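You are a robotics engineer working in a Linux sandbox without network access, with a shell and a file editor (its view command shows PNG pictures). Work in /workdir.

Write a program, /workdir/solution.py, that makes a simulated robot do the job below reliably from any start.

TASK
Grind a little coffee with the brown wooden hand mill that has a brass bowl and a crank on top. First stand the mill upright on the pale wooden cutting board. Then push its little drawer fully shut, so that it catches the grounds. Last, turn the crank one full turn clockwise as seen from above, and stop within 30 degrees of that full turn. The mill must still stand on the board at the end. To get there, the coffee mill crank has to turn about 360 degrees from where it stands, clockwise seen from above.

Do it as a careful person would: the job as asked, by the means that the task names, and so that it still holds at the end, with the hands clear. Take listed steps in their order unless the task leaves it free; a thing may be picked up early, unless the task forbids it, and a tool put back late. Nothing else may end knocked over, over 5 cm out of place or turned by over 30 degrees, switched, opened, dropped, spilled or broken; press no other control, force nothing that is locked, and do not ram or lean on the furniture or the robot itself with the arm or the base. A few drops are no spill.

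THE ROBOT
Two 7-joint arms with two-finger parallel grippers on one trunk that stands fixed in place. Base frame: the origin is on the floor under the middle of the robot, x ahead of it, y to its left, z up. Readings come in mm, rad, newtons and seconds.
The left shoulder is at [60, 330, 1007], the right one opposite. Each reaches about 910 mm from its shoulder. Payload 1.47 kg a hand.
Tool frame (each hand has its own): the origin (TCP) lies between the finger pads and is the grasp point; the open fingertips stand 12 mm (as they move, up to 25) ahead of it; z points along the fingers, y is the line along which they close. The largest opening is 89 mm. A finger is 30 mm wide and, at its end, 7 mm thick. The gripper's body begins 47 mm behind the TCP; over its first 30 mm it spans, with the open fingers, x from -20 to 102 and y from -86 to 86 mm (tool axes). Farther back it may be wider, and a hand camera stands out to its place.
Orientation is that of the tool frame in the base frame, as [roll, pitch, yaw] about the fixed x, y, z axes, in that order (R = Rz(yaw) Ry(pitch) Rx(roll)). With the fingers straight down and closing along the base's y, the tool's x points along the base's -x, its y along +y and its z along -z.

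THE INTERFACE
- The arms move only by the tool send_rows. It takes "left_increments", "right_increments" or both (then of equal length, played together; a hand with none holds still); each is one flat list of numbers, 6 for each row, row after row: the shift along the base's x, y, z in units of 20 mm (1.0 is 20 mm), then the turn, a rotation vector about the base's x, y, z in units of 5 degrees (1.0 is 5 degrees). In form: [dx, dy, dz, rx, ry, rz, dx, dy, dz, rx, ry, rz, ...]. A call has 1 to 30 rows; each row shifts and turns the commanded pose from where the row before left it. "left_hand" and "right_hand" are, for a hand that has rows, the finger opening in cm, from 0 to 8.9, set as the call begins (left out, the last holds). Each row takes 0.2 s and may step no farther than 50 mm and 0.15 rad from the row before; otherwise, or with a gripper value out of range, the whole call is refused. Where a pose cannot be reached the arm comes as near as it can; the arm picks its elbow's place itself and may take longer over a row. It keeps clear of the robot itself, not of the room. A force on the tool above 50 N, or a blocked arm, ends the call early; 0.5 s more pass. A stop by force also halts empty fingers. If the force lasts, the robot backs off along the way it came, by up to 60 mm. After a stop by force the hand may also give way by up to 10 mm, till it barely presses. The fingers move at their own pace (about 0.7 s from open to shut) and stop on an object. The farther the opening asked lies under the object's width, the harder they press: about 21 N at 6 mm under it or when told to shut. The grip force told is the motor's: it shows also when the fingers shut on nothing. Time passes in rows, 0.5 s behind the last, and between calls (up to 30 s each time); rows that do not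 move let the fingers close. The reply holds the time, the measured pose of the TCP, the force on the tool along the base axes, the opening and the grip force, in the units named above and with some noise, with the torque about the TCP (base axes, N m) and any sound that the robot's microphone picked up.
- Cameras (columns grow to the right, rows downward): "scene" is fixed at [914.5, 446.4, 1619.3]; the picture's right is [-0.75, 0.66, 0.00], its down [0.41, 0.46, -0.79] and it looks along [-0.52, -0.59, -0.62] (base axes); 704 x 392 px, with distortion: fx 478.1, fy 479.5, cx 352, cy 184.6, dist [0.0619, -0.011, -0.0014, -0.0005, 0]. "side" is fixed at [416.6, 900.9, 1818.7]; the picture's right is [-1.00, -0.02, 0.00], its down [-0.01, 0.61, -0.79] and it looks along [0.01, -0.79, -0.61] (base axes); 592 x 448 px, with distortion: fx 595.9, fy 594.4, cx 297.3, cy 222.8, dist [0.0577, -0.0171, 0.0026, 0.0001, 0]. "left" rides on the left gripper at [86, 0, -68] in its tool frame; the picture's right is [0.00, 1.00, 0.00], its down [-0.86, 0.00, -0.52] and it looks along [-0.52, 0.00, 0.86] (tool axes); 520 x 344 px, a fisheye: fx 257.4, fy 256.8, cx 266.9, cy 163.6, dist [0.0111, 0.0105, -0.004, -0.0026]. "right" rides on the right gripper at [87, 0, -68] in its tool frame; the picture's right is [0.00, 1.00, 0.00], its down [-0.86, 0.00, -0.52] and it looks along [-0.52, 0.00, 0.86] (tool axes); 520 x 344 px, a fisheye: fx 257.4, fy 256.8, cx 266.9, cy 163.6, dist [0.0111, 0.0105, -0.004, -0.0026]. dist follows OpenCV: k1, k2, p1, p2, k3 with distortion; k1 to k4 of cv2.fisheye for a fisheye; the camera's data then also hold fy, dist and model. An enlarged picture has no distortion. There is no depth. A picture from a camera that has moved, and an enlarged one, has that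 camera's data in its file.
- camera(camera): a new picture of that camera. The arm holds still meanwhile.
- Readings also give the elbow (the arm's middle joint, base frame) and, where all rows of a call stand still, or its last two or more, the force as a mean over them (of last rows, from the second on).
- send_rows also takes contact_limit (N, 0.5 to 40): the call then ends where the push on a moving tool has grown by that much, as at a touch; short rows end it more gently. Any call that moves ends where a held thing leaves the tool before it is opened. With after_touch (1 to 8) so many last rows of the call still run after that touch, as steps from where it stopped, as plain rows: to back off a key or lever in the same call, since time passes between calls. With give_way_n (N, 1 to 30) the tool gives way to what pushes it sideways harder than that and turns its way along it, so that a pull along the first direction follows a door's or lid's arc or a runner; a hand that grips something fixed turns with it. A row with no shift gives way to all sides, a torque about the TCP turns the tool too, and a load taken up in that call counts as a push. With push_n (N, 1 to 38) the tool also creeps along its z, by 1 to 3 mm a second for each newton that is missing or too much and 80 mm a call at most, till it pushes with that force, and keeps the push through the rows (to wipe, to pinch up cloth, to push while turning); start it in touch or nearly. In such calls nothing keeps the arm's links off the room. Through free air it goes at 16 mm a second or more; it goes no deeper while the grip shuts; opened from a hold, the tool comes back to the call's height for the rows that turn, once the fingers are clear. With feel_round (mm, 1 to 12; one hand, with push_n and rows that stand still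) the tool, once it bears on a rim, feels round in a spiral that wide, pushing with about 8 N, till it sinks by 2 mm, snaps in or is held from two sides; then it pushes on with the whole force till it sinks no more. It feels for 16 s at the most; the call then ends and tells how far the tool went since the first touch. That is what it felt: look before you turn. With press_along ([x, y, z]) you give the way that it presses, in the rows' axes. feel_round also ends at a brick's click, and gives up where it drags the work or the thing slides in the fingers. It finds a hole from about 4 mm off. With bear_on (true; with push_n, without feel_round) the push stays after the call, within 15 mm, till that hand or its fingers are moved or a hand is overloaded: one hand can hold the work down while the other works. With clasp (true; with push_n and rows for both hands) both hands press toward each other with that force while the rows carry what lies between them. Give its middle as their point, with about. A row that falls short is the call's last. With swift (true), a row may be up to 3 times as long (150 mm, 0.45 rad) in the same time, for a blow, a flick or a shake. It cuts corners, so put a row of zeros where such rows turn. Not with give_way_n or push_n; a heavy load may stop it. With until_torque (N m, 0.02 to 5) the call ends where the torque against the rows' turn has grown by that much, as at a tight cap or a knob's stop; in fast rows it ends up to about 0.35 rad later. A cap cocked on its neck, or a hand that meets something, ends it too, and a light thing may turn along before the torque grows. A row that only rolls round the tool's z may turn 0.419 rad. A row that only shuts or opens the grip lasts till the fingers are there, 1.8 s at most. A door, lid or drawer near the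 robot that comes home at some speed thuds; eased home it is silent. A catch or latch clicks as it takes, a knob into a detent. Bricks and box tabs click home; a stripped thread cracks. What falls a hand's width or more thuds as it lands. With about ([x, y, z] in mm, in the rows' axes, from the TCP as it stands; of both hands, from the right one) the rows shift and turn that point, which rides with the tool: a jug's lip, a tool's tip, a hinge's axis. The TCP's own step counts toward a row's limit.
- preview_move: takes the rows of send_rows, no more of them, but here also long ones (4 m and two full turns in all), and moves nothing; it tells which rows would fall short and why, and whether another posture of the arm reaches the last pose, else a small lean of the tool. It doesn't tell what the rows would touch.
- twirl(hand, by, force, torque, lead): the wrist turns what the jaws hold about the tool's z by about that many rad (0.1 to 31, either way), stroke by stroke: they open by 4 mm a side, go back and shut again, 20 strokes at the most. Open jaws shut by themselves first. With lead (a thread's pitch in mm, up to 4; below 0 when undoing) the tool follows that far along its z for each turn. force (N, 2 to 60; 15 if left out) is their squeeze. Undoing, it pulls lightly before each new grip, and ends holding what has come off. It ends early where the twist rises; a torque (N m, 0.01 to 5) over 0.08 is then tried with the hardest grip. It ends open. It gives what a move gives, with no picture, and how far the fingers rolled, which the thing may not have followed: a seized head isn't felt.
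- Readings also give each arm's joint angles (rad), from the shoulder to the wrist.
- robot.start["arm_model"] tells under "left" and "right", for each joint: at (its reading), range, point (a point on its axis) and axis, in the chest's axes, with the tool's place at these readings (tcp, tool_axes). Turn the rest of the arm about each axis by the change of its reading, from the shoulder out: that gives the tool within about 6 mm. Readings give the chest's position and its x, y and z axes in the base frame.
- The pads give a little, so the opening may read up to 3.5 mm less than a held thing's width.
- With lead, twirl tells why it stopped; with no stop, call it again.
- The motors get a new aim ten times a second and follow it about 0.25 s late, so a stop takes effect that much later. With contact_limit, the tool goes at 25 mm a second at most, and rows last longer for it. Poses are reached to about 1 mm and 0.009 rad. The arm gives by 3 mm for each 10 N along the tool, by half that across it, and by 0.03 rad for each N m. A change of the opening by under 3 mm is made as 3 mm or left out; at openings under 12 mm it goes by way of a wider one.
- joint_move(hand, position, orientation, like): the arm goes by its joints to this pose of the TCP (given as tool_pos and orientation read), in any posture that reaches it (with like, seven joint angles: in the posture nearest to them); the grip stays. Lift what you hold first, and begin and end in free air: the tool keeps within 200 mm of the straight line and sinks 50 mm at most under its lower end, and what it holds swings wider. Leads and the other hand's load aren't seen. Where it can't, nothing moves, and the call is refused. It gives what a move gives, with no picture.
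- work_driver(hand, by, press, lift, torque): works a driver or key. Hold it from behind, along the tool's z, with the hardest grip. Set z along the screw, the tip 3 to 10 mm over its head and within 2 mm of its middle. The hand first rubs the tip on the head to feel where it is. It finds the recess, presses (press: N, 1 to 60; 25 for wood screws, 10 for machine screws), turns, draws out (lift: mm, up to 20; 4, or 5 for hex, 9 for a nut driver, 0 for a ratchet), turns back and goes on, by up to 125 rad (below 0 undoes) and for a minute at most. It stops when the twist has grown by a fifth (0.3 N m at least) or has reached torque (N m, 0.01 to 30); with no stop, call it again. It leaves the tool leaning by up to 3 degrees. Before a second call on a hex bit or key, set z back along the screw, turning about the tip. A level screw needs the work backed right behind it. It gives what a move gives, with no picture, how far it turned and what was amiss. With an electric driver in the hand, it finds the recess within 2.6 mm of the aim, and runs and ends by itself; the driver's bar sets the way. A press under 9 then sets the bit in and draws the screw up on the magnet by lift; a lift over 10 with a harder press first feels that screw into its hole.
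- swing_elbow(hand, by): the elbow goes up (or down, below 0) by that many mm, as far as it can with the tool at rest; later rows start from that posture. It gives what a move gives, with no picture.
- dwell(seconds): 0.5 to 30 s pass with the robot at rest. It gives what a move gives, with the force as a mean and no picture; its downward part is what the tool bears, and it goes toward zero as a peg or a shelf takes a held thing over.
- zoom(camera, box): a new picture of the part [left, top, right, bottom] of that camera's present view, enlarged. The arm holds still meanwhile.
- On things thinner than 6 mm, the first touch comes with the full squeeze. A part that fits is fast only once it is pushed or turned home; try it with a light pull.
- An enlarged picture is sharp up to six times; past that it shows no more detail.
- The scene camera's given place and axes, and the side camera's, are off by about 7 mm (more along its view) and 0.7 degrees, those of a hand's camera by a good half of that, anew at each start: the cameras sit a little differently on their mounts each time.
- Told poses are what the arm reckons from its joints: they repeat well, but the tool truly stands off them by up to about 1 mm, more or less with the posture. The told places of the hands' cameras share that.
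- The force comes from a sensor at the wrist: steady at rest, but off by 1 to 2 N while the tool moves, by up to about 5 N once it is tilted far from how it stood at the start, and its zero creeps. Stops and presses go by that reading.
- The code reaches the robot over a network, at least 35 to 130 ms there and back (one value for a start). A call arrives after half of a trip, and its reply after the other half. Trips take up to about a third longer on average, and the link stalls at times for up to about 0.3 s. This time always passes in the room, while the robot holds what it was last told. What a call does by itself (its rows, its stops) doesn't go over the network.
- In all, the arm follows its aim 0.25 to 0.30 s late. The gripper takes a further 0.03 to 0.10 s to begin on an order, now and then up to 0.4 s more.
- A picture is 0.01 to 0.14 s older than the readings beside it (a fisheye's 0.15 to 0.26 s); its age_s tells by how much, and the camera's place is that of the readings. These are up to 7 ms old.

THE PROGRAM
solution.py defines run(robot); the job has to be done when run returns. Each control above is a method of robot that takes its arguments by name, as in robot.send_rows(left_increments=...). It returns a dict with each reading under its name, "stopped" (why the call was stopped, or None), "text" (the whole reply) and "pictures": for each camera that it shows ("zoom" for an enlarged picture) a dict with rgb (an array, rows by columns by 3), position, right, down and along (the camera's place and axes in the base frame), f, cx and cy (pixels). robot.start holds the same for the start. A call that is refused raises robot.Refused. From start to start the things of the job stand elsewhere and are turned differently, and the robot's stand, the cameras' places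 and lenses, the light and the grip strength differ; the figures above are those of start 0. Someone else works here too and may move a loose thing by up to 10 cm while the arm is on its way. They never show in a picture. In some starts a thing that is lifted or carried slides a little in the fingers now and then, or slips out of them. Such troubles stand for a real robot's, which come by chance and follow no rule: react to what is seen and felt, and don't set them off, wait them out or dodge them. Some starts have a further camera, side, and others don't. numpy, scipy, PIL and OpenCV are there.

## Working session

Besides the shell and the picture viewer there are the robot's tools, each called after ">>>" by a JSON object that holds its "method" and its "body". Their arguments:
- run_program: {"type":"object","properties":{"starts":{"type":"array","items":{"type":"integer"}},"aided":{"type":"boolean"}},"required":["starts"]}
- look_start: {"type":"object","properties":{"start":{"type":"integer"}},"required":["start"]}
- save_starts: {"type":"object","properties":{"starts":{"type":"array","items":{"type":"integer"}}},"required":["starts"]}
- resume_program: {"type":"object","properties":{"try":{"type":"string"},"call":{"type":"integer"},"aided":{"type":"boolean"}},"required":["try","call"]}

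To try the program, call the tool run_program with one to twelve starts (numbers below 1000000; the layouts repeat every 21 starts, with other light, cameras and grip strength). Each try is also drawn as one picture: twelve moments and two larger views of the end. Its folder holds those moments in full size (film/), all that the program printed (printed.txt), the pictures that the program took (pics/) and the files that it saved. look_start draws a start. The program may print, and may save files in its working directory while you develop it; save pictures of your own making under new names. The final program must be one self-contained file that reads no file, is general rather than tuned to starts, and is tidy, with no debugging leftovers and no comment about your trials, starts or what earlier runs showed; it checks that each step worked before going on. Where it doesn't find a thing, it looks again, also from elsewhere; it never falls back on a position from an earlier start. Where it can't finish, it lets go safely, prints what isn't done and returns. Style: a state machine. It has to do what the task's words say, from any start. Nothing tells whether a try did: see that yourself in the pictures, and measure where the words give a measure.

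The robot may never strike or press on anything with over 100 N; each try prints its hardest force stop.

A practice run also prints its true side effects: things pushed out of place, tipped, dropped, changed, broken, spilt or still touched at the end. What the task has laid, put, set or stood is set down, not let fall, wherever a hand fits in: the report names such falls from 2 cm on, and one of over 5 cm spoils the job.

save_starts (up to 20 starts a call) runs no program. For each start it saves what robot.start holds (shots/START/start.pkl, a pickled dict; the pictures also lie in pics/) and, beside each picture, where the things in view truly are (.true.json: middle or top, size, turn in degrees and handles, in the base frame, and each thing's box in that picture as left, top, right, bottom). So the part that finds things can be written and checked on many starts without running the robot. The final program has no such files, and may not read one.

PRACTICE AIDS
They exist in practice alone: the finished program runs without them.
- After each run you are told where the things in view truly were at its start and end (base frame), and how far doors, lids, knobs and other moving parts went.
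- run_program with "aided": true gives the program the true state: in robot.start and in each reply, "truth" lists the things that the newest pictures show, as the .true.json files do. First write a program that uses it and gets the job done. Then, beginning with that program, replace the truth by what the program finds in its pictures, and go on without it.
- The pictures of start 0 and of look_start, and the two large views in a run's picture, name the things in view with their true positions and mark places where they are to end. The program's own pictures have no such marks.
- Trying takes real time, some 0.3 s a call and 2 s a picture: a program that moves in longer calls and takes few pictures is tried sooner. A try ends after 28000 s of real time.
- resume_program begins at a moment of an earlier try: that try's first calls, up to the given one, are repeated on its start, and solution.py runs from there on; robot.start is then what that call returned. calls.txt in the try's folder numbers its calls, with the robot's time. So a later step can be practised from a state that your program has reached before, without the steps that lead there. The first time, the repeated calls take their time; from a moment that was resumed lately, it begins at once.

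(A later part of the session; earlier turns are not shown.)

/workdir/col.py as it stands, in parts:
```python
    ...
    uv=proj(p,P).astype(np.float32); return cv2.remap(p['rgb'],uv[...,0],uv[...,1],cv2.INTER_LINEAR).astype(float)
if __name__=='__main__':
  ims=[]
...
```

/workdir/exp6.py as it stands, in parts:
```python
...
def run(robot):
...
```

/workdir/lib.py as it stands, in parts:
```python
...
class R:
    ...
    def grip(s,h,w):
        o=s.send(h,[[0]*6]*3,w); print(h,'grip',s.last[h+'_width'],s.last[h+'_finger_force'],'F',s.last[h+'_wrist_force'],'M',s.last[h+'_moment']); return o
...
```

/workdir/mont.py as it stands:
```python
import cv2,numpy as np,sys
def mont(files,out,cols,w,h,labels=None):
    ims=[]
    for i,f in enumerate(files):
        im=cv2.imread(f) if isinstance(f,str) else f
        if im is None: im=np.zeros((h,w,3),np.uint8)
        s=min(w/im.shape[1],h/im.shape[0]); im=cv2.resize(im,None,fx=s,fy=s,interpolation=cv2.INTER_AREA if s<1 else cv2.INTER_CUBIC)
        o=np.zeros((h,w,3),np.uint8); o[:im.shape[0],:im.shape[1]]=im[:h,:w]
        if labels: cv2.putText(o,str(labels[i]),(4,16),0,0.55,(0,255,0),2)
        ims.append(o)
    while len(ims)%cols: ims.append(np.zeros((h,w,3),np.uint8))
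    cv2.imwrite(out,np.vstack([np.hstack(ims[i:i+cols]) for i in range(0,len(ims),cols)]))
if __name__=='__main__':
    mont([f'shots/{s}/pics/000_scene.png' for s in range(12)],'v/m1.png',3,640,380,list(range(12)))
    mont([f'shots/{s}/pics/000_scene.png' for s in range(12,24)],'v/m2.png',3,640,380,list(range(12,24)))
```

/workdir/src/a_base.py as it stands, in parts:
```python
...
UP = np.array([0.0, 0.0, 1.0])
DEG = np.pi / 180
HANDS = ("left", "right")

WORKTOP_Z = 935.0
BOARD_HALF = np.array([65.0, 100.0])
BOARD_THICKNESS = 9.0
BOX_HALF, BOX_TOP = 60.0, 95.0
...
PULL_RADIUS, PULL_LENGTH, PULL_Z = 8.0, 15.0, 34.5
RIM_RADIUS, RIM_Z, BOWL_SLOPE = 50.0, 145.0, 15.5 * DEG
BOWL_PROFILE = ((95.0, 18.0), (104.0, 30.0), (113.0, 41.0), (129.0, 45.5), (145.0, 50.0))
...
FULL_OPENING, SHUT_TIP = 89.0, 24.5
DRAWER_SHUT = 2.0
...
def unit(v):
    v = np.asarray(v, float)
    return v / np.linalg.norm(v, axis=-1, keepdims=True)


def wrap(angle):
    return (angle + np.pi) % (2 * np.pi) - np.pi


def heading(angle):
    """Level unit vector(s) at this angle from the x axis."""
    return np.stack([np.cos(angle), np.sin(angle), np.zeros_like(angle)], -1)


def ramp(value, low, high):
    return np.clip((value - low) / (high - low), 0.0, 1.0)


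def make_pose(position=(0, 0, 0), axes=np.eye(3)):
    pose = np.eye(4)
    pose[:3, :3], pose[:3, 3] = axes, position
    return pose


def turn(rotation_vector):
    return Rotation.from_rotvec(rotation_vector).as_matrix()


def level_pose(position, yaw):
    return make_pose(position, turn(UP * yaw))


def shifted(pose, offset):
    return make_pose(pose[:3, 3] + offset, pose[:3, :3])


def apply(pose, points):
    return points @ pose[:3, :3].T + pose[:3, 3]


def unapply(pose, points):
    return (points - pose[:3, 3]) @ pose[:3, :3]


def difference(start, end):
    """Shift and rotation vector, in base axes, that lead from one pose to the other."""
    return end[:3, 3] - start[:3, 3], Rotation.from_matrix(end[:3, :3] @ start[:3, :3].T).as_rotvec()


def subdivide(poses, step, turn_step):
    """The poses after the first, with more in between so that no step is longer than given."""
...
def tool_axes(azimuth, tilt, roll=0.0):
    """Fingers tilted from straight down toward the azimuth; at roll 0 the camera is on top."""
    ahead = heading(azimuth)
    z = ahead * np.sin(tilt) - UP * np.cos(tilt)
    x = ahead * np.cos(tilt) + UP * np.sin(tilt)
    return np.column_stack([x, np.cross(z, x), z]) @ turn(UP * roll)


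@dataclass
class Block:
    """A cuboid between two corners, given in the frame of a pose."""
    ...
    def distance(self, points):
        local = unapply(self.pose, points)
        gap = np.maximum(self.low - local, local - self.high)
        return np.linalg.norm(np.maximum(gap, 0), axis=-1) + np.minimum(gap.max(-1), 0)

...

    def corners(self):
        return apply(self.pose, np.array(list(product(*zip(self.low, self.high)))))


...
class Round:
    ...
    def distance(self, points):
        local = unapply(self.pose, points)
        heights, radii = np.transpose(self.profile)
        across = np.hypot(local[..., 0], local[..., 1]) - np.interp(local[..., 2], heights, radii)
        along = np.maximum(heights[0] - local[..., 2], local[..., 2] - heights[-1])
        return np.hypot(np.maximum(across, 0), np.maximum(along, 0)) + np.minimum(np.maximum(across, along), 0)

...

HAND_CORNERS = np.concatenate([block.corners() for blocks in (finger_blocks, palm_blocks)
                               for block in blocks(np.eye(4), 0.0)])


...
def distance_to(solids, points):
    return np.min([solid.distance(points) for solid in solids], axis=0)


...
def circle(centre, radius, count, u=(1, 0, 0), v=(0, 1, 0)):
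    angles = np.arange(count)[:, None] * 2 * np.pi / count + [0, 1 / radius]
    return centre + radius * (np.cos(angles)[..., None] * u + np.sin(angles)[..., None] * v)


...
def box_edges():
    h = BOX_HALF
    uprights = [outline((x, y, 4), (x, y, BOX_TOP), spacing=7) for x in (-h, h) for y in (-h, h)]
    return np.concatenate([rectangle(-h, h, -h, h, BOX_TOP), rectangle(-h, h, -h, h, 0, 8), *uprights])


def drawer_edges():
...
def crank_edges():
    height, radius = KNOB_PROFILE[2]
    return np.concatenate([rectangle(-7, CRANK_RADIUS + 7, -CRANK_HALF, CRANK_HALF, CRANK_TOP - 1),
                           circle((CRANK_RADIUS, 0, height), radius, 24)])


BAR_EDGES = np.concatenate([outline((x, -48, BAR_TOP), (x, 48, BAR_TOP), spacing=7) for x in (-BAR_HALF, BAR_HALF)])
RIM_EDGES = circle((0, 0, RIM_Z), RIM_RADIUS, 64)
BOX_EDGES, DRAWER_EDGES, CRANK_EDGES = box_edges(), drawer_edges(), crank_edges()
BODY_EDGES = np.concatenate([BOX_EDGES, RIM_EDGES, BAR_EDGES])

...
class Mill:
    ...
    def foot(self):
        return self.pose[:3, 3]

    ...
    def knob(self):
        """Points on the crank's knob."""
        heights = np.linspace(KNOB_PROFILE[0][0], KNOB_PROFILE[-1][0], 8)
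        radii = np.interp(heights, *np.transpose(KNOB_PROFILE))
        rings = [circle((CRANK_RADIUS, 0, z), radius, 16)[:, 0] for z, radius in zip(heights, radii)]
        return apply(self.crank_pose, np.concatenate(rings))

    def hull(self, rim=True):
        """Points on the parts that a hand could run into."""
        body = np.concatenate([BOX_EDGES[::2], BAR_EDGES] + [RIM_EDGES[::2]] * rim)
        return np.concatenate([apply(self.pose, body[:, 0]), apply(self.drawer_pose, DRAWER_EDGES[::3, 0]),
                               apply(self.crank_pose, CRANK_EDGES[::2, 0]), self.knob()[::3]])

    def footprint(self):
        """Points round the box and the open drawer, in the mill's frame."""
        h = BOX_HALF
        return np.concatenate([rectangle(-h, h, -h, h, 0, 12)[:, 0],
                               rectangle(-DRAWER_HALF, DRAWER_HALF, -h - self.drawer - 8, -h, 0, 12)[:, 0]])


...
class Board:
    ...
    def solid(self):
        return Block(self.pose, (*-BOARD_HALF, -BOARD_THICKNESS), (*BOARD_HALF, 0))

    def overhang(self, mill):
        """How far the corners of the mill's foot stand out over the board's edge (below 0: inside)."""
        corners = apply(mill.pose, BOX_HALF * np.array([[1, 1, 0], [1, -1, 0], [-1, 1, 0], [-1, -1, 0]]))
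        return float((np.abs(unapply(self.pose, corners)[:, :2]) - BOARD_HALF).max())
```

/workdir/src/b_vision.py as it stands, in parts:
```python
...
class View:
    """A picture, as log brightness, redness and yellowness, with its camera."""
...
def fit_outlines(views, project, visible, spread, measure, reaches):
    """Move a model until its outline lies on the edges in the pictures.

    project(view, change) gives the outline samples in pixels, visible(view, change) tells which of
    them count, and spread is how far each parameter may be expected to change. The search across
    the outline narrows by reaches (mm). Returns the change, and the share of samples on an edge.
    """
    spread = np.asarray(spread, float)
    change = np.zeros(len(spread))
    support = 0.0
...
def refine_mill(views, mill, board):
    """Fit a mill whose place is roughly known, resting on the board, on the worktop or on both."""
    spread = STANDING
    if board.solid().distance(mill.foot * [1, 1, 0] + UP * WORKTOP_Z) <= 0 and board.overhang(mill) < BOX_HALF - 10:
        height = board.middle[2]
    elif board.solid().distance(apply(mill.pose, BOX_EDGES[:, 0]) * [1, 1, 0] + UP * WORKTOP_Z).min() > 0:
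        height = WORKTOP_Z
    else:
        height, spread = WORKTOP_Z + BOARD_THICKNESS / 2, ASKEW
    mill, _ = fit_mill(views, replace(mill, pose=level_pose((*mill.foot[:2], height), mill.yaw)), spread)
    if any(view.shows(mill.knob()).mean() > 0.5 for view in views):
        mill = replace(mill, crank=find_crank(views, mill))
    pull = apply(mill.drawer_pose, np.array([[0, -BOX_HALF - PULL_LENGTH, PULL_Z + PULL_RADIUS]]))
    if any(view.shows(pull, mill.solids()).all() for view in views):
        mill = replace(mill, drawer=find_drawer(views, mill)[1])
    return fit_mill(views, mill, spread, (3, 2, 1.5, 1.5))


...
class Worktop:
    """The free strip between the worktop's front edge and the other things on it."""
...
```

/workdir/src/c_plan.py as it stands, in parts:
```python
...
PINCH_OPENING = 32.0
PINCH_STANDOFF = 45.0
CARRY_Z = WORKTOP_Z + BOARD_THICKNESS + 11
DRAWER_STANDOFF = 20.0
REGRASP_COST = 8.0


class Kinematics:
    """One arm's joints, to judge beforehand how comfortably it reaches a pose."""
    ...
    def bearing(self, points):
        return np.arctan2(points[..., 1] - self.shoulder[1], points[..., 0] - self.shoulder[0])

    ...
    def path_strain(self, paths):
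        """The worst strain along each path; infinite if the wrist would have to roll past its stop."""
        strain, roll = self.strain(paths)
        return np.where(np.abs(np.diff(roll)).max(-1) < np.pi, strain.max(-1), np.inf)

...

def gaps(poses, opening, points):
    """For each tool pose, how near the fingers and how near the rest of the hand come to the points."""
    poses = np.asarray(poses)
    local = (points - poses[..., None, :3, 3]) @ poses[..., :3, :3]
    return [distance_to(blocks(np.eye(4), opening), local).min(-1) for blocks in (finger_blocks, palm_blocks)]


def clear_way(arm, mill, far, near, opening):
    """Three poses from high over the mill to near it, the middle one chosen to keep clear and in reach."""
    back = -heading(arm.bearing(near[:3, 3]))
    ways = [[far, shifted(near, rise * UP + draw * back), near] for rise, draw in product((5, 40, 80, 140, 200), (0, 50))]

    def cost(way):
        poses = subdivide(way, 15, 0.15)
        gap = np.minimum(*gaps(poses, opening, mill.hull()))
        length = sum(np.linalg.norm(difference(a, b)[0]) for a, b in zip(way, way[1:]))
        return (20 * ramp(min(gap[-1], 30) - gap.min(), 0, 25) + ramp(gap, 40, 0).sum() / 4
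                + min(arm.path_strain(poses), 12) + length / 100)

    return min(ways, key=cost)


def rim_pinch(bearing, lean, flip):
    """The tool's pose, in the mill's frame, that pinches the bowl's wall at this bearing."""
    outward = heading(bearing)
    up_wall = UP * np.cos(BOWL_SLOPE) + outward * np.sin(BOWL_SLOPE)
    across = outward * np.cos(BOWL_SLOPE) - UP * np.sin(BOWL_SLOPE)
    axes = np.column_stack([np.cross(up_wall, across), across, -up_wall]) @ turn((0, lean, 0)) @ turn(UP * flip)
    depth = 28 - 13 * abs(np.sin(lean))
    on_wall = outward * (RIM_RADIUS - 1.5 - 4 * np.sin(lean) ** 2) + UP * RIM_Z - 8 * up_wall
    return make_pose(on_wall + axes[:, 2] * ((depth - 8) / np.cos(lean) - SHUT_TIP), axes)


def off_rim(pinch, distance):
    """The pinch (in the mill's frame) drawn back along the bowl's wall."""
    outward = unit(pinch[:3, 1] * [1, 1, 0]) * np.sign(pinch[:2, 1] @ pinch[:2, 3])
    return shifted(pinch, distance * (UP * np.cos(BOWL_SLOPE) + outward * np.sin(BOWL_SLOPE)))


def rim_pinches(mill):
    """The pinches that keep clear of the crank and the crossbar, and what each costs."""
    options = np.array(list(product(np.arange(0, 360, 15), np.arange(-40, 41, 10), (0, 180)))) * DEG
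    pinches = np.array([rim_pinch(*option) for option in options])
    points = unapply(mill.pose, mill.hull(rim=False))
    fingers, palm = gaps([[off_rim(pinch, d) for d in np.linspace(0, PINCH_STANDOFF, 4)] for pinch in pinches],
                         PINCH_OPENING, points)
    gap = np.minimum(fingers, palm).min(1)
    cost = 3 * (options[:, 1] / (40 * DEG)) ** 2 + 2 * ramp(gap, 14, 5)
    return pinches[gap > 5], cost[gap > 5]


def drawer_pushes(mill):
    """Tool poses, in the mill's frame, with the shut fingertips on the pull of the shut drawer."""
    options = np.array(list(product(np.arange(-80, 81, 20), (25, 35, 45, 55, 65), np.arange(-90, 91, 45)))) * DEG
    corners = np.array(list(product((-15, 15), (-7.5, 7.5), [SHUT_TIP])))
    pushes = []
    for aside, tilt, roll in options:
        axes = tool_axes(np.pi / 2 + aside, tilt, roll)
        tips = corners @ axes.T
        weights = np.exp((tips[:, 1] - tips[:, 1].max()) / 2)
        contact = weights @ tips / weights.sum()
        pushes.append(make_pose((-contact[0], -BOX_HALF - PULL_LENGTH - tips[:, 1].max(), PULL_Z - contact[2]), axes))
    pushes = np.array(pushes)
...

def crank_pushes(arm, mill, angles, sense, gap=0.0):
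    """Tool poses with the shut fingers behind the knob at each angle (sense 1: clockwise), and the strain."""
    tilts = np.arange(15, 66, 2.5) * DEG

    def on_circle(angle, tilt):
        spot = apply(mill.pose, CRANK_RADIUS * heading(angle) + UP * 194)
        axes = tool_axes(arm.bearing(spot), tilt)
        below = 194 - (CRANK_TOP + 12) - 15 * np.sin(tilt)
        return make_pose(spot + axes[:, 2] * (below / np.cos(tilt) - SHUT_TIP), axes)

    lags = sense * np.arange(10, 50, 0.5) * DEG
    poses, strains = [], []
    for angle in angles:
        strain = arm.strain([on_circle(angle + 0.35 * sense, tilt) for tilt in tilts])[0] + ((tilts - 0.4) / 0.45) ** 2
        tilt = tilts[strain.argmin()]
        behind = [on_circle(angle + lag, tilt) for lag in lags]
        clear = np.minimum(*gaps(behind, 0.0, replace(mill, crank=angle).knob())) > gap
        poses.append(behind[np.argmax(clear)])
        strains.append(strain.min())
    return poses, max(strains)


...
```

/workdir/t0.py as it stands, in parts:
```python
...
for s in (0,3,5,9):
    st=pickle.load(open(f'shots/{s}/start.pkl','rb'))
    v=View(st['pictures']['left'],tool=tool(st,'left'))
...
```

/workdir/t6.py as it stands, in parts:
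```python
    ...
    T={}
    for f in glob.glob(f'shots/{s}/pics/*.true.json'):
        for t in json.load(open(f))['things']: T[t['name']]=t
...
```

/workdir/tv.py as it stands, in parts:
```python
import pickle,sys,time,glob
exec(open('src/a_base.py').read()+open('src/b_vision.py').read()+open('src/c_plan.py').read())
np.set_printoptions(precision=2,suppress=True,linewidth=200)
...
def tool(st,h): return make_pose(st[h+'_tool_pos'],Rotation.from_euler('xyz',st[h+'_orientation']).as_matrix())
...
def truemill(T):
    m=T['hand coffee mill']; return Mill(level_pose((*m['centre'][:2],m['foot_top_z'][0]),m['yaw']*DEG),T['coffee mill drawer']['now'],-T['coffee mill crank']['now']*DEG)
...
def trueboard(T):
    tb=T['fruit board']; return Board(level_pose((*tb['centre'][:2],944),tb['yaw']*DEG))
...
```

```bash
cd /workdir && cp -r src src_v1 && python - <<'E'
import re
p='src/a_base.py'; s=open(p).read()
s=s.replace('''HAND_CORNERS = np.concatenate([block.corners() for blocks in (finger_blocks, palm_blocks)
                               for block in blocks(np.eye(4), 0.0)])
''','''HAND_POINTS = np.concatenate([block.points(3) for blocks in (finger_blocks, palm_blocks)
                              for block in blocks(np.eye(4), 0.0)])
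''')
s=s.replace('''    def corners(self):
        return apply(self.pose, np.array(list(product(*zip(self.low, self.high)))))
''','''    def points(self, count=2):
        """A grid through the block; by default its corners."""
        return apply(self.pose, np.array(list(product(*np.linspace(self.low, self.high, count).T))))
''')
s=s.replace('''BOX_EDGES, DRAWER_EDGES, CRANK_EDGES = box_edges(), drawer_edges(), crank_edges()
''','''BOWL_POINTS = np.concatenate([circle((0, 0, height), radius, 32)[:, 0] for height, radius in BOWL_PROFILE[1:]])
BOX_EDGES, DRAWER_EDGES, CRANK_EDGES = box_edges(), drawer_edges(), crank_edges()
''')
s=s.replace('''    def hull(self, rim=True):
        """Points on the parts that a hand could run into."""
        body = np.concatenate([BOX_EDGES[::2], BAR_EDGES] + [RIM_EDGES[::2]] * rim)
        return np.concatenate([apply(self.pose, body[:, 0]), apply(self.drawer_pose, DRAWER_EDGES[::3, 0]),
                               apply(self.crank_pose, CRANK_EDGES[::2, 0]), self.knob()[::3]])
''','''    def hull(self, but=()):
        """Points on the parts that a hand could run into."""
        parts = {"box": apply(self.pose, BOX_EDGES[::2, 0]), "bowl": apply(self.pose, BOWL_POINTS),
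                 "bar": apply(self.pose, BAR_EDGES[:, 0]), "drawer": apply(self.drawer_pose, DRAWER_EDGES[::3, 0]),
                 "arm": apply(self.crank_pose, CRANK_EDGES[::2, 0]), "knob": self.knob()[::3]}
        return np.concatenate([points for name, points in parts.items() if name not in but])
''')
s=s.replace('''def unapply(pose, points):''','''def apply_each(poses, points):
    """The points as carried by each of a stack of poses."""
    return points @ poses[..., :3, :3].swapaxes(-1, -2) + poses[..., None, :3, 3]


def unapply(pose, points):''')
s=s.replace('''    def overhang(self, mill):''','''    def gap(self, points):
        """How far the points lie beside the board, seen from above (below 0: over it)."""
        return (np.abs(unapply(self.pose, points)[..., :2]) - BOARD_HALF).max(-1)

    def overhang(self, mill):''')
s=s.replace('''        return float((np.abs(unapply(self.pose, corners)[:, :2]) - BOARD_HALF).max())''','''        return float(self.gap(corners).max())''')
s=s.replace('''HANDS = ("left", "right")
''','''HANDS = ("left", "right")
OTHER = {"left": "right", "right": "left"}
''')
open(p,'w').write(s)

p='src/b_vision.py'; s=open(p).read()
s=s.replace('''    if board.solid().distance(mill.foot * [1, 1, 0] + UP * WORKTOP_Z) <= 0 and board.overhang(mill) < BOX_HALF - 10:
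        height = board.middle[2]
    elif board.solid().distance(apply(mill.pose, BOX_EDGES[:, 0]) * [1, 1, 0] + UP * WORKTOP_Z).min() > 0:
''','''    if board.gap(mill.foot) < -10:
        height = board.middle[2]
    elif board.gap(apply(mill.pose, BOX_EDGES[:, 0])).min() > 0:
''')
open(p,'w').write(s)

p='src/c_plan.py'; s=open(p).read()
head=s[:s.index('def gaps(')]
head=head.replace('''CARRY_Z = WORKTOP_Z + BOARD_THICKNESS + 11
DRAWER_STANDOFF = 20.0
REGRASP_COST = 8.0
''','''SHIFT_Z = WORKTOP_Z + 6
CARRY_Z = WORKTOP_Z + BOARD_THICKNESS + 11
DRAWER_STANDOFF = 20.0
BRACE_STANDOFF = 25.0
REGRASP_COST = 8.0
UNBRACED_COST = 14.0
''')
crank=s[s.index('def crank_pushes('):s.index('@dataclass\nclass Transfer')]
new=head+'''def gaps(poses, opening, points):
    """For each tool pose, how near the fingers and how near the rest of the hand come to the points."""
    poses = np.asarray(poses)
    local = (points - poses[..., None, :3, 3]) @ poses[..., :3, :3]
    return [distance_to(blocks(np.eye(4), opening), local).min(-1) for blocks in (finger_blocks, palm_blocks)]


def clear_way(arm, obstacles, far, near, opening):
    """Three poses from high over the mill to near it, the middle one chosen to keep clear and in reach."""
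    backs = [-heading(arm.bearing(near[:3, 3])), -near[:3, 2] * [1, 1, 0]]
    ways = [[far, shifted(near, rise * UP + draw), near]
            for rise, draw in product((5, 40, 80, 140, 200), (0, 50 * backs[0], 80 * backs[1]))]

    def cost(way):
        poses = subdivide(way, 15, 0.15)
        gap = np.minimum(*gaps(poses, opening, obstacles))
        length = sum(np.linalg.norm(difference(a, b)[0]) for a, b in zip(way, way[1:]))
        return (20 * ramp(min(gap[-1], 30) - gap.min(), 0, 25) + ramp(gap, 40, 0).sum() / 4
                + min(arm.path_strain(poses), 12) + length / 100)

    return min(ways, key=cost)


def hand_cost(worktop, poses):
    """The price of having the hand at these poses, for how near it comes to other things."""
    points = apply_each(poses, HAND_POINTS)
    room = np.where(points[..., 2] < WORKTOP_Z + 120, worktop.clearance(points), np.inf).min(-1)
    return np.where(room > 5, 2 * ramp(room, 30, 5), np.inf)


def fingertips_on(spot, direction, axes):
    """The tool's pose at which its shut fingertips, coming this way, first touch the spot."""
    tips = np.array(list(product((-15, 15), (-7.5, 7.5), [SHUT_TIP]))) @ axes.T
    lead = tips @ direction
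    weights = np.exp((lead - lead.max()) / 2)
    contact = weights @ tips / weights.sum()
    return make_pose(spot - contact - direction * (lead.max() - contact @ direction), axes)


def drawer_pushes(mill):
    """Tool poses, in the mill's frame, with the fingertips on the pull of the shut drawer; and their costs."""
    options = np.array(list(product(np.arange(-80, 81, 20), (25, 35, 45, 55, 65), np.arange(-90, 91, 45)))) * DEG
    pull = np.array([0, -BOX_HALF - PULL_LENGTH, PULL_Z])
    poses = np.array([fingertips_on(pull, np.array([0, 1, 0]), tool_axes(np.pi / 2 + aside, tilt, roll))
                      for aside, tilt, roll in options])
    _, palm = gaps(poses, 0.0, unapply(mill.pose, replace(mill, drawer=0.0).hull()))
    costs = np.sum(((options - [0, 0.9, 0]) / [1.2, 0.6, 2]) ** 2, axis=1) + 2 * ramp(palm, 20, 8)
    usable = (palm > 8) & (apply_each(poses, HAND_POINTS)[..., 2].min(1) > 3)
    return poses[usable], costs[usable]


def box_braces(mill):
    """Tool poses, in the mill's frame, with the fingertips on a corner of the box's top; and their costs."""
    options = np.array(list(product(range(45, 360, 90), range(-75, 76, 25), (35, 45, 55, 65), (-90, 0, 90)))) * DEG
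    poses = np.array([fingertips_on(heading(corner) * (64 if roll else 70) + UP * BOX_TOP, -UP,
                                    tool_axes(corner + np.pi + aside, tilt, roll))
                      for corner, aside, tilt, roll in options])
    raised = make_pose(UP * BRACE_STANDOFF) @ poses
    gap = np.min(gaps([poses, raised], 0.0, unapply(mill.pose, mill.hull(but=("box",)))), axis=(0, 1))
    costs = ((options[:, 2] - 0.7) / 0.7) ** 2 + 2 * ramp(gap, 14, 4)
    return poses[gap > 4], costs[gap > 4]


@dataclass
class Closing:
    """A way to shut the drawer: one hand pushes it while the other, if it can, holds the mill down."""
    hand: str
    push: np.ndarray    # tool poses in the mill's frame
    brace: np.ndarray
    cost: float


def cheapest(arm, worktop, mill, choices, offset, count=25):
    """The easiest of these tool poses, each to be reached from the offset; with both ends of each way."""
    poses, costs = choices
    paths = mill.pose @ np.stack([make_pose(offset) @ poses, poses], 1)
    costs = costs + hand_cost(worktop, paths).max(1) + arm.path_strain(paths)
    return [(poses[i], paths[i], costs[i]) for i in np.argsort(costs)[:count] if np.isfinite(costs[i])]


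def plan_closing(arms, worktop, mill, pushes, braces):
    """The easiest way to shut the drawer of the mill as it stands, or None."""
    closings = []
    for hand in HANDS:
        holds = cheapest(arms[OTHER[hand]], worktop, mill, braces, UP * BRACE_STANDOFF)
        for push, stroke, cost in cheapest(arms[hand], worktop, mill, pushes, (0, -mill.drawer - DRAWER_STANDOFF, 0), 12):
            closings.append(Closing(hand, push, None, cost + UNBRACED_COST))
            if holds:
                swept = apply_each(stroke, HAND_POINTS).reshape(-1, 3)
                apart = np.minimum(*gaps([path[1] for _, path, _ in holds], 0.0, swept))
                closings += [Closing(hand, push, brace, cost + extra + 4 * ramp(gap, 90, 40))
                             for (brace, _, extra), gap in zip(holds, apart) if gap > 40]
    return min(closings, key=lambda closing: closing.cost, default=None)


'''+crank+'''def rim_pinch(bearing, lean, flip):
    """The tool's pose, in the mill's frame, that pinches the bowl's wall at this bearing."""
    outward = heading(bearing)
    up_wall = UP * np.cos(BOWL_SLOPE) + outward * np.sin(BOWL_SLOPE)
    across = outward * np.cos(BOWL_SLOPE) - UP * np.sin(BOWL_SLOPE)
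    axes = np.column_stack([np.cross(up_wall, across), across, -up_wall]) @ turn((0, lean, 0)) @ turn(UP * flip)
    depth = 28 - 13 * abs(np.sin(lean))
    on_wall = outward * (RIM_RADIUS - 1.5 - 4 * np.sin(lean) ** 2) + UP * RIM_Z - 8 * up_wall
    return make_pose(on_wall + axes[:, 2] * ((depth - 8) / np.cos(lean) - SHUT_TIP), axes)


def outward_of(pinch):
    return unit(pinch[:3, 1] * [1, 1, 0]) * np.sign(pinch[:2, 1] @ pinch[:2, 3])


def off_rim(pinch, distance):
    """The pinch (in the mill's frame) drawn back along the bowl's wall."""
    return shifted(pinch, distance * (UP * np.cos(BOWL_SLOPE) + outward_of(pinch) * np.sin(BOWL_SLOPE)))


def sag_cost(pinch):
    """The price of letting the mill hang freely in this pinch: it tips if the fingers lean along the rim."""
    return 1.5 * abs(pinch[:3, 2] @ np.cross(UP, outward_of(pinch)) / np.sin(10 * DEG)) ** 3


def rim_pinches(mill, failed):
    """The pinches that keep clear of the crank and the crossbar; and their costs, higher if they have failed."""
    options = np.array(list(product(np.arange(0, 360, 15), np.arange(-40, 41, 10), (0, 180)))) * DEG
    pinches = np.array([rim_pinch(*option) for option in options])
    ways = [[off_rim(pinch, distance) for distance in np.linspace(0, PINCH_STANDOFF, 4)] for pinch in pinches]
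    gap = np.min(gaps(ways, PINCH_OPENING, unapply(mill.pose, mill.hull(but=("bowl",)))), axis=(0, 2))
    costs = 2 * (options[:, 1] / (40 * DEG)) ** 2 + 2 * ramp(gap, 14, 5)
    for pinch in failed:
        costs += 2 * np.isclose(pinches, pinch).all((1, 2))
    return pinches[gap > 5], costs[gap > 5]


def pinch_strains(arm, places, pinches):
    """For each place of the mill and each pinch, the strain of taking hold or letting go there."""
    ways = np.array([[pinch, off_rim(pinch, PINCH_STANDOFF)] for pinch in pinches])
    return arm.path_strain(np.asarray(places)[:, None, None] @ ways)


@dataclass
class Transfer:
    """A way to move the mill in one grip."""
    hand: str
    pinch: np.ndarray   # the tool's pose in the mill's frame
    route: np.ndarray   # the mill's poses on the way
    goal: np.ndarray    # its pose once set down
    low: bool           # whether it stays just over the worktop, where it cannot tip far
    cost: float


def route_between(mill, goal, spin, bulge):
    """The mill's poses along a curve that bulges toward the robot, while it turns by spin."""
    s = np.linspace(0, 1, 17)
    eased = s * s * (3 - 2 * s)
    positions = mill.foot + np.outer(eased, goal[:3, 3] - mill.foot) - np.outer(4 * s * (1 - s), (bulge, 0, 0))
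    return np.array([level_pose((x, y, SHIFT_Z), mill.yaw + spin * e) for (x, y, _), e in zip(positions, eased)])


def place_cost(worktop, mill, poses):
    """The price of having the mill at these poses: near other things, or near the worktop's edge."""
    return (10 * ramp(worktop.clearance(apply_each(poses, mill.footprint())).min(-1), 35, 0) ** 2
            + 10 * ramp(poses[..., 0, 3] - worktop.edge, 65, 20) ** 2)


def board_goals(arms, worktop, mill, board):
    """Places on the board, square with it, and the cost of the work that remains at each."""
    pushes, braces = drawer_pushes(mill), box_braces(mill)
    goals = []
    for quarter in range(4):
        middle = board.pose @ level_pose((0, 0, 0), quarter * np.pi / 2)
        work = 0.0
        if mill.drawer > 4 * DRAWER_SHUT:
            closing = plan_closing(arms, worktop, replace(mill, pose=middle), pushes, braces)
            work = 4 * REGRASP_COST if closing is None else closing.cost
        for along in (0, -18, 18):
            pose = shifted(middle, along * board.pose[:3, 1])
            reach = min(np.linalg.norm((pose[:3, 3] - arm.shoulder)[:2]) for arm in arms.values())
            goals.append((pose, work + 2 * ramp(reach, 680, 800) + abs(along) / 12 + place_cost(worktop, mill, pose)))
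    return goals


def relay_goals(arms, worktop, mill, board, finals, pinches):
    """Places beside the board where the mill can be taken anew, and the cost of what remains from each."""
    side = np.sign(mill.foot[1] - board.middle[1])
    spots = product(worktop.edge + np.array([65, 100, 135]), board.middle[1] + side * np.arange(150, 440, 40))
    places = np.array([level_pose((*spot, WORKTOP_Z), yaw) for spot, yaw in product(spots, np.arange(12) * np.pi / 6)])
    places = places[board.gap(apply_each(places, mill.footprint())).min(1) > 12]
    ends, work = map(np.array, zip(*finals))
    spins = np.array([[np.linalg.norm(difference(place, end)[1]) for end in ends] for place in places])
    lengths = np.linalg.norm(places[:, None, :3, 3] - ends[:, :3, 3], axis=-1)
    poses, costs = pinches
    costs = costs + [sag_cost(pinch) for pinch in poses]
    steady = costs < 5
    lifts = 2 * REGRASP_COST + 3 * spins
    for arm in arms.values() if steady.any() else ():
        strains = np.maximum(pinch_strains(arm, places, poses[steady])[:, None], pinch_strains(arm, ends, poses[steady]))
        lifts = np.minimum(lifts, (strains + costs[steady]).min(-1) + 0.4 * spins)
    remaining = REGRASP_COST + (lifts + work + lengths / 150).min(1) + place_cost(worktop, mill, places)
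    return list(zip(places, remaining))


def transfers_to(arms, worktop, mill, board, goals, hand, pinches):
    """The best few transfers by this hand."""
    arm = arms[hand]
    pinches, costs = pinches
    taking = pinch_strains(arm, [mill.pose], pinches)[0]
    pinches, costs, taking = (values[np.isfinite(taking)] for values in (pinches, costs, taking))
    if not len(pinches):
        return []
    ends, remaining = map(np.array, zip(*goals))
    sags = np.array([sag_cost(pinch) for pinch in pinches])
    strains = np.maximum(taking, pinch_strains(arm, ends, pinches))
    totals = costs + strains + remaining[:, None] + np.outer(ends[:, 2, 3] > SHIFT_Z, sags)
    transfers = []
    for g, p in zip(*np.unravel_index(np.argsort(totals, axis=None)[:40], totals.shape)):
        if not np.isfinite(totals[g, p]):
            break
        short = wrap(difference(mill.pose, ends[g])[1][2])
        for spin in (short, short - np.copysign(2 * np.pi, short)):
            bulges = np.array([0, 30, 60, 100, -30])
            routes = np.array([route_between(mill, ends[g], spin, bulge) for bulge in bulges])
            low = board.gap(apply_each(routes, mill.footprint())).min((1, 2)) > 8
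            routes[~low, :, 2, 3] = CARRY_Z
            risks = place_cost(worktop, mill, routes)
            risks = np.maximum(risks - np.maximum(risks[:, :1], risks[:, -1:]), 0).max(1) + risks.mean(1)
            risks += np.abs(bulges) / 200 + ~low * sags[p]
            best = risks.argmin()
            strain = max(arm.path_strain(routes[best] @ pinches[p]), strains[g, p])
            cost = costs[p] + strain + risks[best] + remaining[g] + 0.4 * abs(spin)
            transfers.append(Transfer(hand, pinches[p], routes[best], ends[g], low[best], cost))
    return [transfer for transfer in transfers if np.isfinite(transfer.cost)]


def plan_transfer(arms, worktop, mill, board, grips, pinches):
    """The best transfer toward the board, or None.

    grips gives the pinches that each hand may use for it, pinches those that a later grip may use.
    """
    def transfers(goals):
        return [t for hand in grips for t in transfers_to(arms, worktop, mill, board, goals, hand, grips[hand])]

    finals = board_goals(arms, worktop, mill, board)
    found = transfers(finals)
    if min([t.cost for t in found], default=np.inf) > REGRASP_COST + min(cost for _, cost in finals):
        found += transfers(relay_goals(arms, worktop, mill, board, finals, pinches))
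    return min(found, key=lambda transfer: transfer.cost, default=None)
'''
open(p,'w').write(new)
E
cat > t4.py <<'E'
from tv import *
import json
class FakeTop:
    def __init__(s,edge): s.edge=edge
    def clearance(s,p): return np.maximum(s.edge+255-p[...,0],0)
EDGE={0:554,1:557,2:557,3:557,4:506,5:554,6:608,7:506,8:506,9:557,10:557}
def scene(s):
    st=pickle.load(open(f'shots/{s}/start.pkl','rb')); T={}
    for f in glob.glob(f'shots/{s}/pics/*.true.json'):
        for t in json.load(open(f))['things']: T[t['name']]=t
    b=trueboard(T)
    vs=[View(st["pictures"][h],tool(st,h)) for h in HANDS]
    return st,truemill(T),b,FakeTop(EDGE.get(s) or round((Worktop(vs,truemill(T),b).edge-6)/50)*50+6)
def desc(t,m):
    p=t.pinch; out=outward_of(p); tang=np.cross(UP,out)
    return f"{t.hand[0]} c{t.cost:.1f} b{np.arctan2(out[1],out[0])/DEG%360:.0f} l{np.arcsin(p[:3,2]@tang)/DEG:.0f} spin {np.sum(wrap(np.diff(np.arctan2(t.route[:,1,0],t.route[:,0,0]))))/DEG:.0f} {'low' if t.low else 'HI'} -> {t.goal[:2,3].round()} yaw {np.arctan2(t.goal[1,0],t.goal[0,0])/DEG:.0f}"
def pdesc(p,m):
    if p is None: return 'NONE'
    w=m.pose@p; return f"at{p[:2,3].round()} az{np.arctan2(w[1,2],w[0,2])/DEG:.0f} t{np.arccos(-w[2,2])/DEG:.0f} r{np.arctan2(-w[2,1],w[2,0])/DEG:.0f}"
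def one(s):
    st,m,b,W=scene(s%21); arms={h:Kinematics(st,h) for h in HANDS}
    if s>=21:
        rng=np.random.default_rng(s); a=rng.uniform(0,6.28); d=heading(a)*rng.uniform(40,100)
        if s%2: m=replace(m,pose=shifted(m.pose,d)); m.pose[0,3]=np.clip(m.pose[0,3],W.edge+55,W.edge+200)
        else: b=Board(shifted(b.pose,d)); b.pose[0,3]=np.clip(b.pose[0,3],W.edge+55,W.edge+200)
    out=f'{s} e{W.edge} {m.foot[:2].round()} {round(m.yaw/DEG)} B{b.middle[:2].round()}'; t=time.time()
    for k in range(4):
        P=rim_pinches(m,[]); T=plan_transfer(arms,W,m,b,{h:P for h in HANDS},P)
        if T is None: return out+' NO PLAN'
        out+=' | '+desc(T,m); m=replace(m,pose=T.goal)
        if T.goal[2,3]>940: break
    c=plan_closing(arms,W,m,drawer_pushes(m),box_braces(m))
    out+='\n      '+('NO CLOSING' if c is None else f'push {c.hand} c{c.cost:.1f} {pdesc(c.push,m)} brace {pdesc(c.brace,m)}')
    return out+f" crank {[round(float(crank_pushes(arms[h],m,np.arange(0,6.28,.8),1)[1]),1) for h in HANDS]} {time.time()-t:.0f}s"
if __name__=='__main__':
    from multiprocessing import Pool
    for o in Pool(4).imap(one,range(int(sys.argv[1]),int(sys.argv[2]))): print(o,flush=True)
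E
nproc; OMP_NUM_THREADS=1 OPENBLAS_NUM_THREADS=1 python t4.py 0 21
```

```text
2
0 e554 [615.  68.] -165 B[ 684. -175.] | l c16.8 b210 l-20 spin 105 low -> [619.  15.] yaw -60 | r c4.9 b210 l0 spin 47 HI -> [ 684. -175.] yaw -13
      push right c1.9 at[   3. -104.] az97 t45 r45 brace at[-51.  51.] az-58 t35 r-90 crank [5.3, 0.1] 29s
1 e557 [662.  12.] 2 B[ 682. -184.] | r c3.5 b195 l0 spin -33 HI -> [ 682. -184.] yaw -31
      push right c1.7 at[  -5. -102.] az59 t35 r45 brace at[-54.  54.] az-76 t45 r-90 crank [5.6, 0.1] 12s
2 e557 [659.   4.] -122 B[ 731. -205.] | l c19.3 b165 l-30 spin 92 low -> [622. -15.] yaw -30 | r c7.4 b195 l0 spin 34 HI -> [ 731. -205.] yaw 4
      push right c2.6 at[-14. -99.] az74 t35 r45 brace at[-54.  54.] az-41 t45 r-90 crank [inf, 0.4] 28s
3 e557 [708.  94.] -93 B[ 639. -110.] | l c5.0 b210 l0 spin 14 HI -> [ 639. -110.] yaw -79
      push left c2.4 at[   3. -104.] az31 t45 r45 brace at[-63.  42.] az-49 t65 r-0 crank [0.9, 0.0] 11s
4 e506 [620. 249.] -107 B[603. -14.] | l c4.8 b210 l0 spin 1 HI -> [603. -14.] yaw -106
      push right c3.1 at[  -0. -103.] az-16 t45 r-0 brace at[-61.  44.] az-101 t55 r-90 crank [0.1, 0.1] 11s
5 e554 [662. 220.] 27 B[ 702. -139.] | l c15.3 b210 l10 spin 3 low -> [619. 131.] yaw 30 | r c4.0 b195 l0 spin -38 HI -> [ 702. -139.] yaw -8
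      push right c1.9 at[  -6. -104.] az82 t45 r45 brace at[-51.  51.] az-53 t35 r-90 crank [4.4, 0.3] 42s
6 e608 [780. 215.] -50 B[710. -33.] | l c9.4 b195 l-10 spin -22 HI -> [710. -33.] yaw -72
      push right c3.5 at[  -5. -100.] az18 t25 r45 brace at[-61.  48.] az-67 t55 r-0 crank [1.3, 0.8] 13s
7 e506 [613. 176.] -87 B[576. -95.] | l c4.2 b195 l0 spin -10 HI -> [576. -95.] yaw -97
      push left c2.4 at[  -5. -102.] az-7 t35 r45 brace at[60. 51.] az103 t55 r90 crank [0.3, 0.0] 13s
8 e506 [707. 188.] -7 B[ 647. -141.] | l c8.7 b150 l10 spin 15 HI -> [ 647. -141.] yaw 8
      push right c2.1 at[  -5. -102.] az98 t35 r45 brace at[-51.  51.] az-37 t35 r90 crank [1.6, 0.0] 14s
9 e557 [626.  29.] -164 B[ 664. -227.] | l c16.9 b210 l-20 spin 104 low -> [622.   3.] yaw -60 | r c4.5 b210 l0 spin 52 HI -> [ 664. -227.] yaw -8
      push right c1.8 at[  -6. -104.] az82 t45 r45 brace at[-51.  51.] az-53 t35 r-90 crank [inf, 0.0] 30s
10 e557 [711. 196.] -54 B[ 653. -129.] | l c7.9 b210 l-10 spin -29 HI -> [ 653. -129.] yaw -83
      push left c2.7 at[   3. -104.] az27 t45 r45 brace at[-63.  42.] az-53 t65 r-0 crank [1.5, 0.1] 11s
11 e506 [613. 212.] -52 B[ 642. -133.] | l c6.8 b195 l-10 spin -26 HI -> [ 642. -133.] yaw -78
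      push left c2.6 at[  -6. -104.] az12 t45 r45 brace at[-63.  42.] az-48 t65 r-0 crank [1.4, 0.0] 14s
12 e556 [683. 305.] -159 B[679. -65.] | l c19.7 b210 l-30 spin 69 low -> [691. 125.] yaw -90 | l c6.9 b210 l0 spin 16 HI -> [679. -65.] yaw -74
      push right c3.7 at[  -5. -100.] az16 t25 r45 brace at[-61.  48.] az-69 t55 r-0 crank [1.1, 0.3] 30s
13 e556 [707. -24.] -94 B[ 600. -226.] | l c18.2 b195 l-20 spin 34 low -> [621.   4.] yaw -60 | r c7.2 b210 l0 spin 59 HI -> [ 600. -226.] yaw -1
      push right c1.9 at[  -6. -104.] az89 t45 r45 brace at[-51.  51.] az-46 t35 r90 crank [2.7, 0.0] 40s
14 e506 [639.  30.] 98 B[ 592. -231.] | r c7.0 b150 l0 spin -111 HI -> [ 592. -231.] yaw -13
      push right c1.9 at[   3. -104.] az97 t45 r45 brace at[-51.  51.] az-58 t35 r-90 crank [2.7, 0.0] 14s
15 e556 [672.  77.] 27 B[ 708. -179.] | r c4.5 b195 l0 spin -35 HI -> [ 708. -179.] yaw -8
      push right c1.9 at[  -6. -104.] az82 t45 r45 brace at[-51.  51.] az-53 t35 r-90 crank [inf, 0.3] 11s
16 e556 [681.  29.] -121 B[ 644. -206.] | l c15.5 b195 l-20 spin 61 low -> [621. -56.] yaw -60 | r c4.5 b195 l0 spin 78 HI -> [ 644. -206.] yaw 18
      push right c1.9 at[ -14. -100.] az88 t45 r45 brace at[-51.  51.] az-27 t35 r90 crank [4.3, 0.0] 35s
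17 e556 [651.  93.] -11 B[ 645. -180.] | r c4.2 b210 l0 spin -22 HI -> [ 645. -180.] yaw -33
      push right c1.7 at[  -5. -102.] az57 t35 r45 brace at[-54.  54.] az-78 t45 r-90 crank [2.9, 0.0] 15s
18 e556 [712. 132.] 41 B[ 709. -136.] | l c16.8 b150 l10 spin -11 low -> [621.  94.] yaw 30 | r c3.6 b195 l0 spin -21 HI -> [ 709. -136.] yaw 9
      push right c1.9 at[  -4. -104.] az79 t45 r-0 brace at[-51.  51.] az-36 t35 r90 crank [4.4, 0.3] 32s
19 e506 [615. 141.] -98 B[ 627. -110.] | l c4.9 b195 l0 spin 40 HI -> [ 627. -110.] yaw -58
      push left c2.8 at[  -4. -104.] az12 t45 r-0 brace at[-61.  44.] az-53 t55 r-90 crank [0.8, 0.0] 13s
20 e556 [652.  17.] -20 B[ 693. -221.] | r c4.0 b195 l0 spin 30 HI -> [ 693. -221.] yaw 10
      push right c2.0 at[ -14. -100.] az80 t45 r45 brace at[-51.  51.] az-35 t35 r90 crank [inf, 0.1] 13s
```

```bash
cd /workdir && python - <<'E'
p='src/c_plan.py'; s=open(p).read()
old=s[s.index("            if holds:\n"):s.index("    return min(closings")]
new='''            if holds:
                holding = np.array([path[1] for _, path, _ in holds])
                hands_apart = np.minimum(*gaps(holding, 0.0, apply_each(stroke, HAND_POINTS).reshape(-1, 3)))
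                wrists_apart = (apply(stroke[1], WRIST) - apply_each(holding, WRIST))[:, 0, 1] * SIDE[hand]
                crowding = np.maximum(ramp(hands_apart, 90, 40), ramp(wrists_apart, 280, 170))
                closings += [Closing(hand, push, brace, cost + extra + 4 * crowded)
                             for (brace, _, extra), crowded in zip(holds, crowding) if crowded < 1]
'''
s=s.replace(old,new)
s=s.replace('''UNBRACED_COST = 14.0
''','''UNBRACED_COST = 14.0
WRIST = np.array([[0.0, 0.0, -260.0]])
''')
s=s.replace("def cheapest(arm, worktop, mill, choices, offset, count=25):","def cheapest(arm, worktop, mill, choices, offset, count=40):")
s=s.replace("(0, -mill.drawer - DRAWER_STANDOFF, 0), 12)","(0, -mill.drawer - DRAWER_STANDOFF, 0), 15)")
open(p,'w').write(s)
p='src/a_base.py'; s=open(p).read()
s=s.replace('''OTHER = {"left": "right", "right": "left"}
''','''OTHER = {"left": "right", "right": "left"}
SIDE = {"left": 1, "right": -1}
''')
open(p,'w').write(s)
E
cat > t7.py <<'E'
from t4 import *
import cProfile,pstats
cProfile.run('print(one(0))','/tmp/p')
pstats.Stats('/tmp/p').sort_stats('cumtime').print_stats(22)
E
OMP_NUM_THREADS=1 python t7.py | cut -c1-150
```

```text
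0 e554 [615.  68.] -165 B[ 684. -175.] | l c16.8 b210 l-20 spin 105 low -> [619.  15.] yaw -60 | r c4.9 b210 l0 spin 47 HI -> [ 684. -175.] yaw -13
      push right c1.9 at[   3. -104.] az97 t45 r45 brace at[-51.  51.] az-58 t35 r-90 crank [5.3, 0.1] 17s
Sun Jan  3 05:34:32 2027    /tmp/p

         2809171 function calls (2809141 primitive calls) in 17.563 seconds

   Ordered by: cumulative time
   List reduced from 408 to 22 due to restriction <22>

   ncalls  tottime  percall  cumtime  percall filename:lineno(function)
        1    0.000    0.000   17.564   17.564 {built-in method builtins.exec}
        1    0.000    0.000   17.564   17.564 <string>:1(<module>)
        1    0.002    0.002   17.564   17.564 /workdir/t4.py:20(one)
        2    0.000    0.000   14.119    7.059 <string>:1105(plan_transfer)
      350    0.022    0.000    9.372    0.027 <string>:827(strain)
      350    1.653    0.005    9.311    0.027 <string>:810(postures)
      334    0.007    0.000    9.197    0.028 <string>:837(path_strain)
        3    0.000    0.000    5.857    1.952 <string>:1110(transfers)
        6    0.038    0.006    5.857    0.976 <string>:1073(transfers_to)
      183    0.123    0.001    5.231    0.029 <string>:849(gaps)
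      366    0.018    0.000    5.079    0.014 <string>:193(distance_to)
     1830    1.189    0.001    4.969    0.003 <string>:121(distance)
        2    0.001    0.001    4.782    2.391 <string>:1036(board_goals)
        9    0.018    0.002    4.276    0.475 <string>:929(plan_closing)
     4550    2.560    0.001    4.260    0.001 <string>:795(forward)
       14    0.003    0.000    4.155    0.297 <string>:1005(pinch_strains)
        1    0.011    0.011    3.479    3.479 <string>:1053(relay_goals)
    54144    3.332    0.000    3.332    0.000 {method 'reduce' of 'numpy.ufunc' objects}
    10673    0.019    0.000    2.246    0.000 {method 'max' of 'numpy.ndarray' objects}
       36    0.005    0.000    1.631    0.045 <string>:921(cheapest)
```

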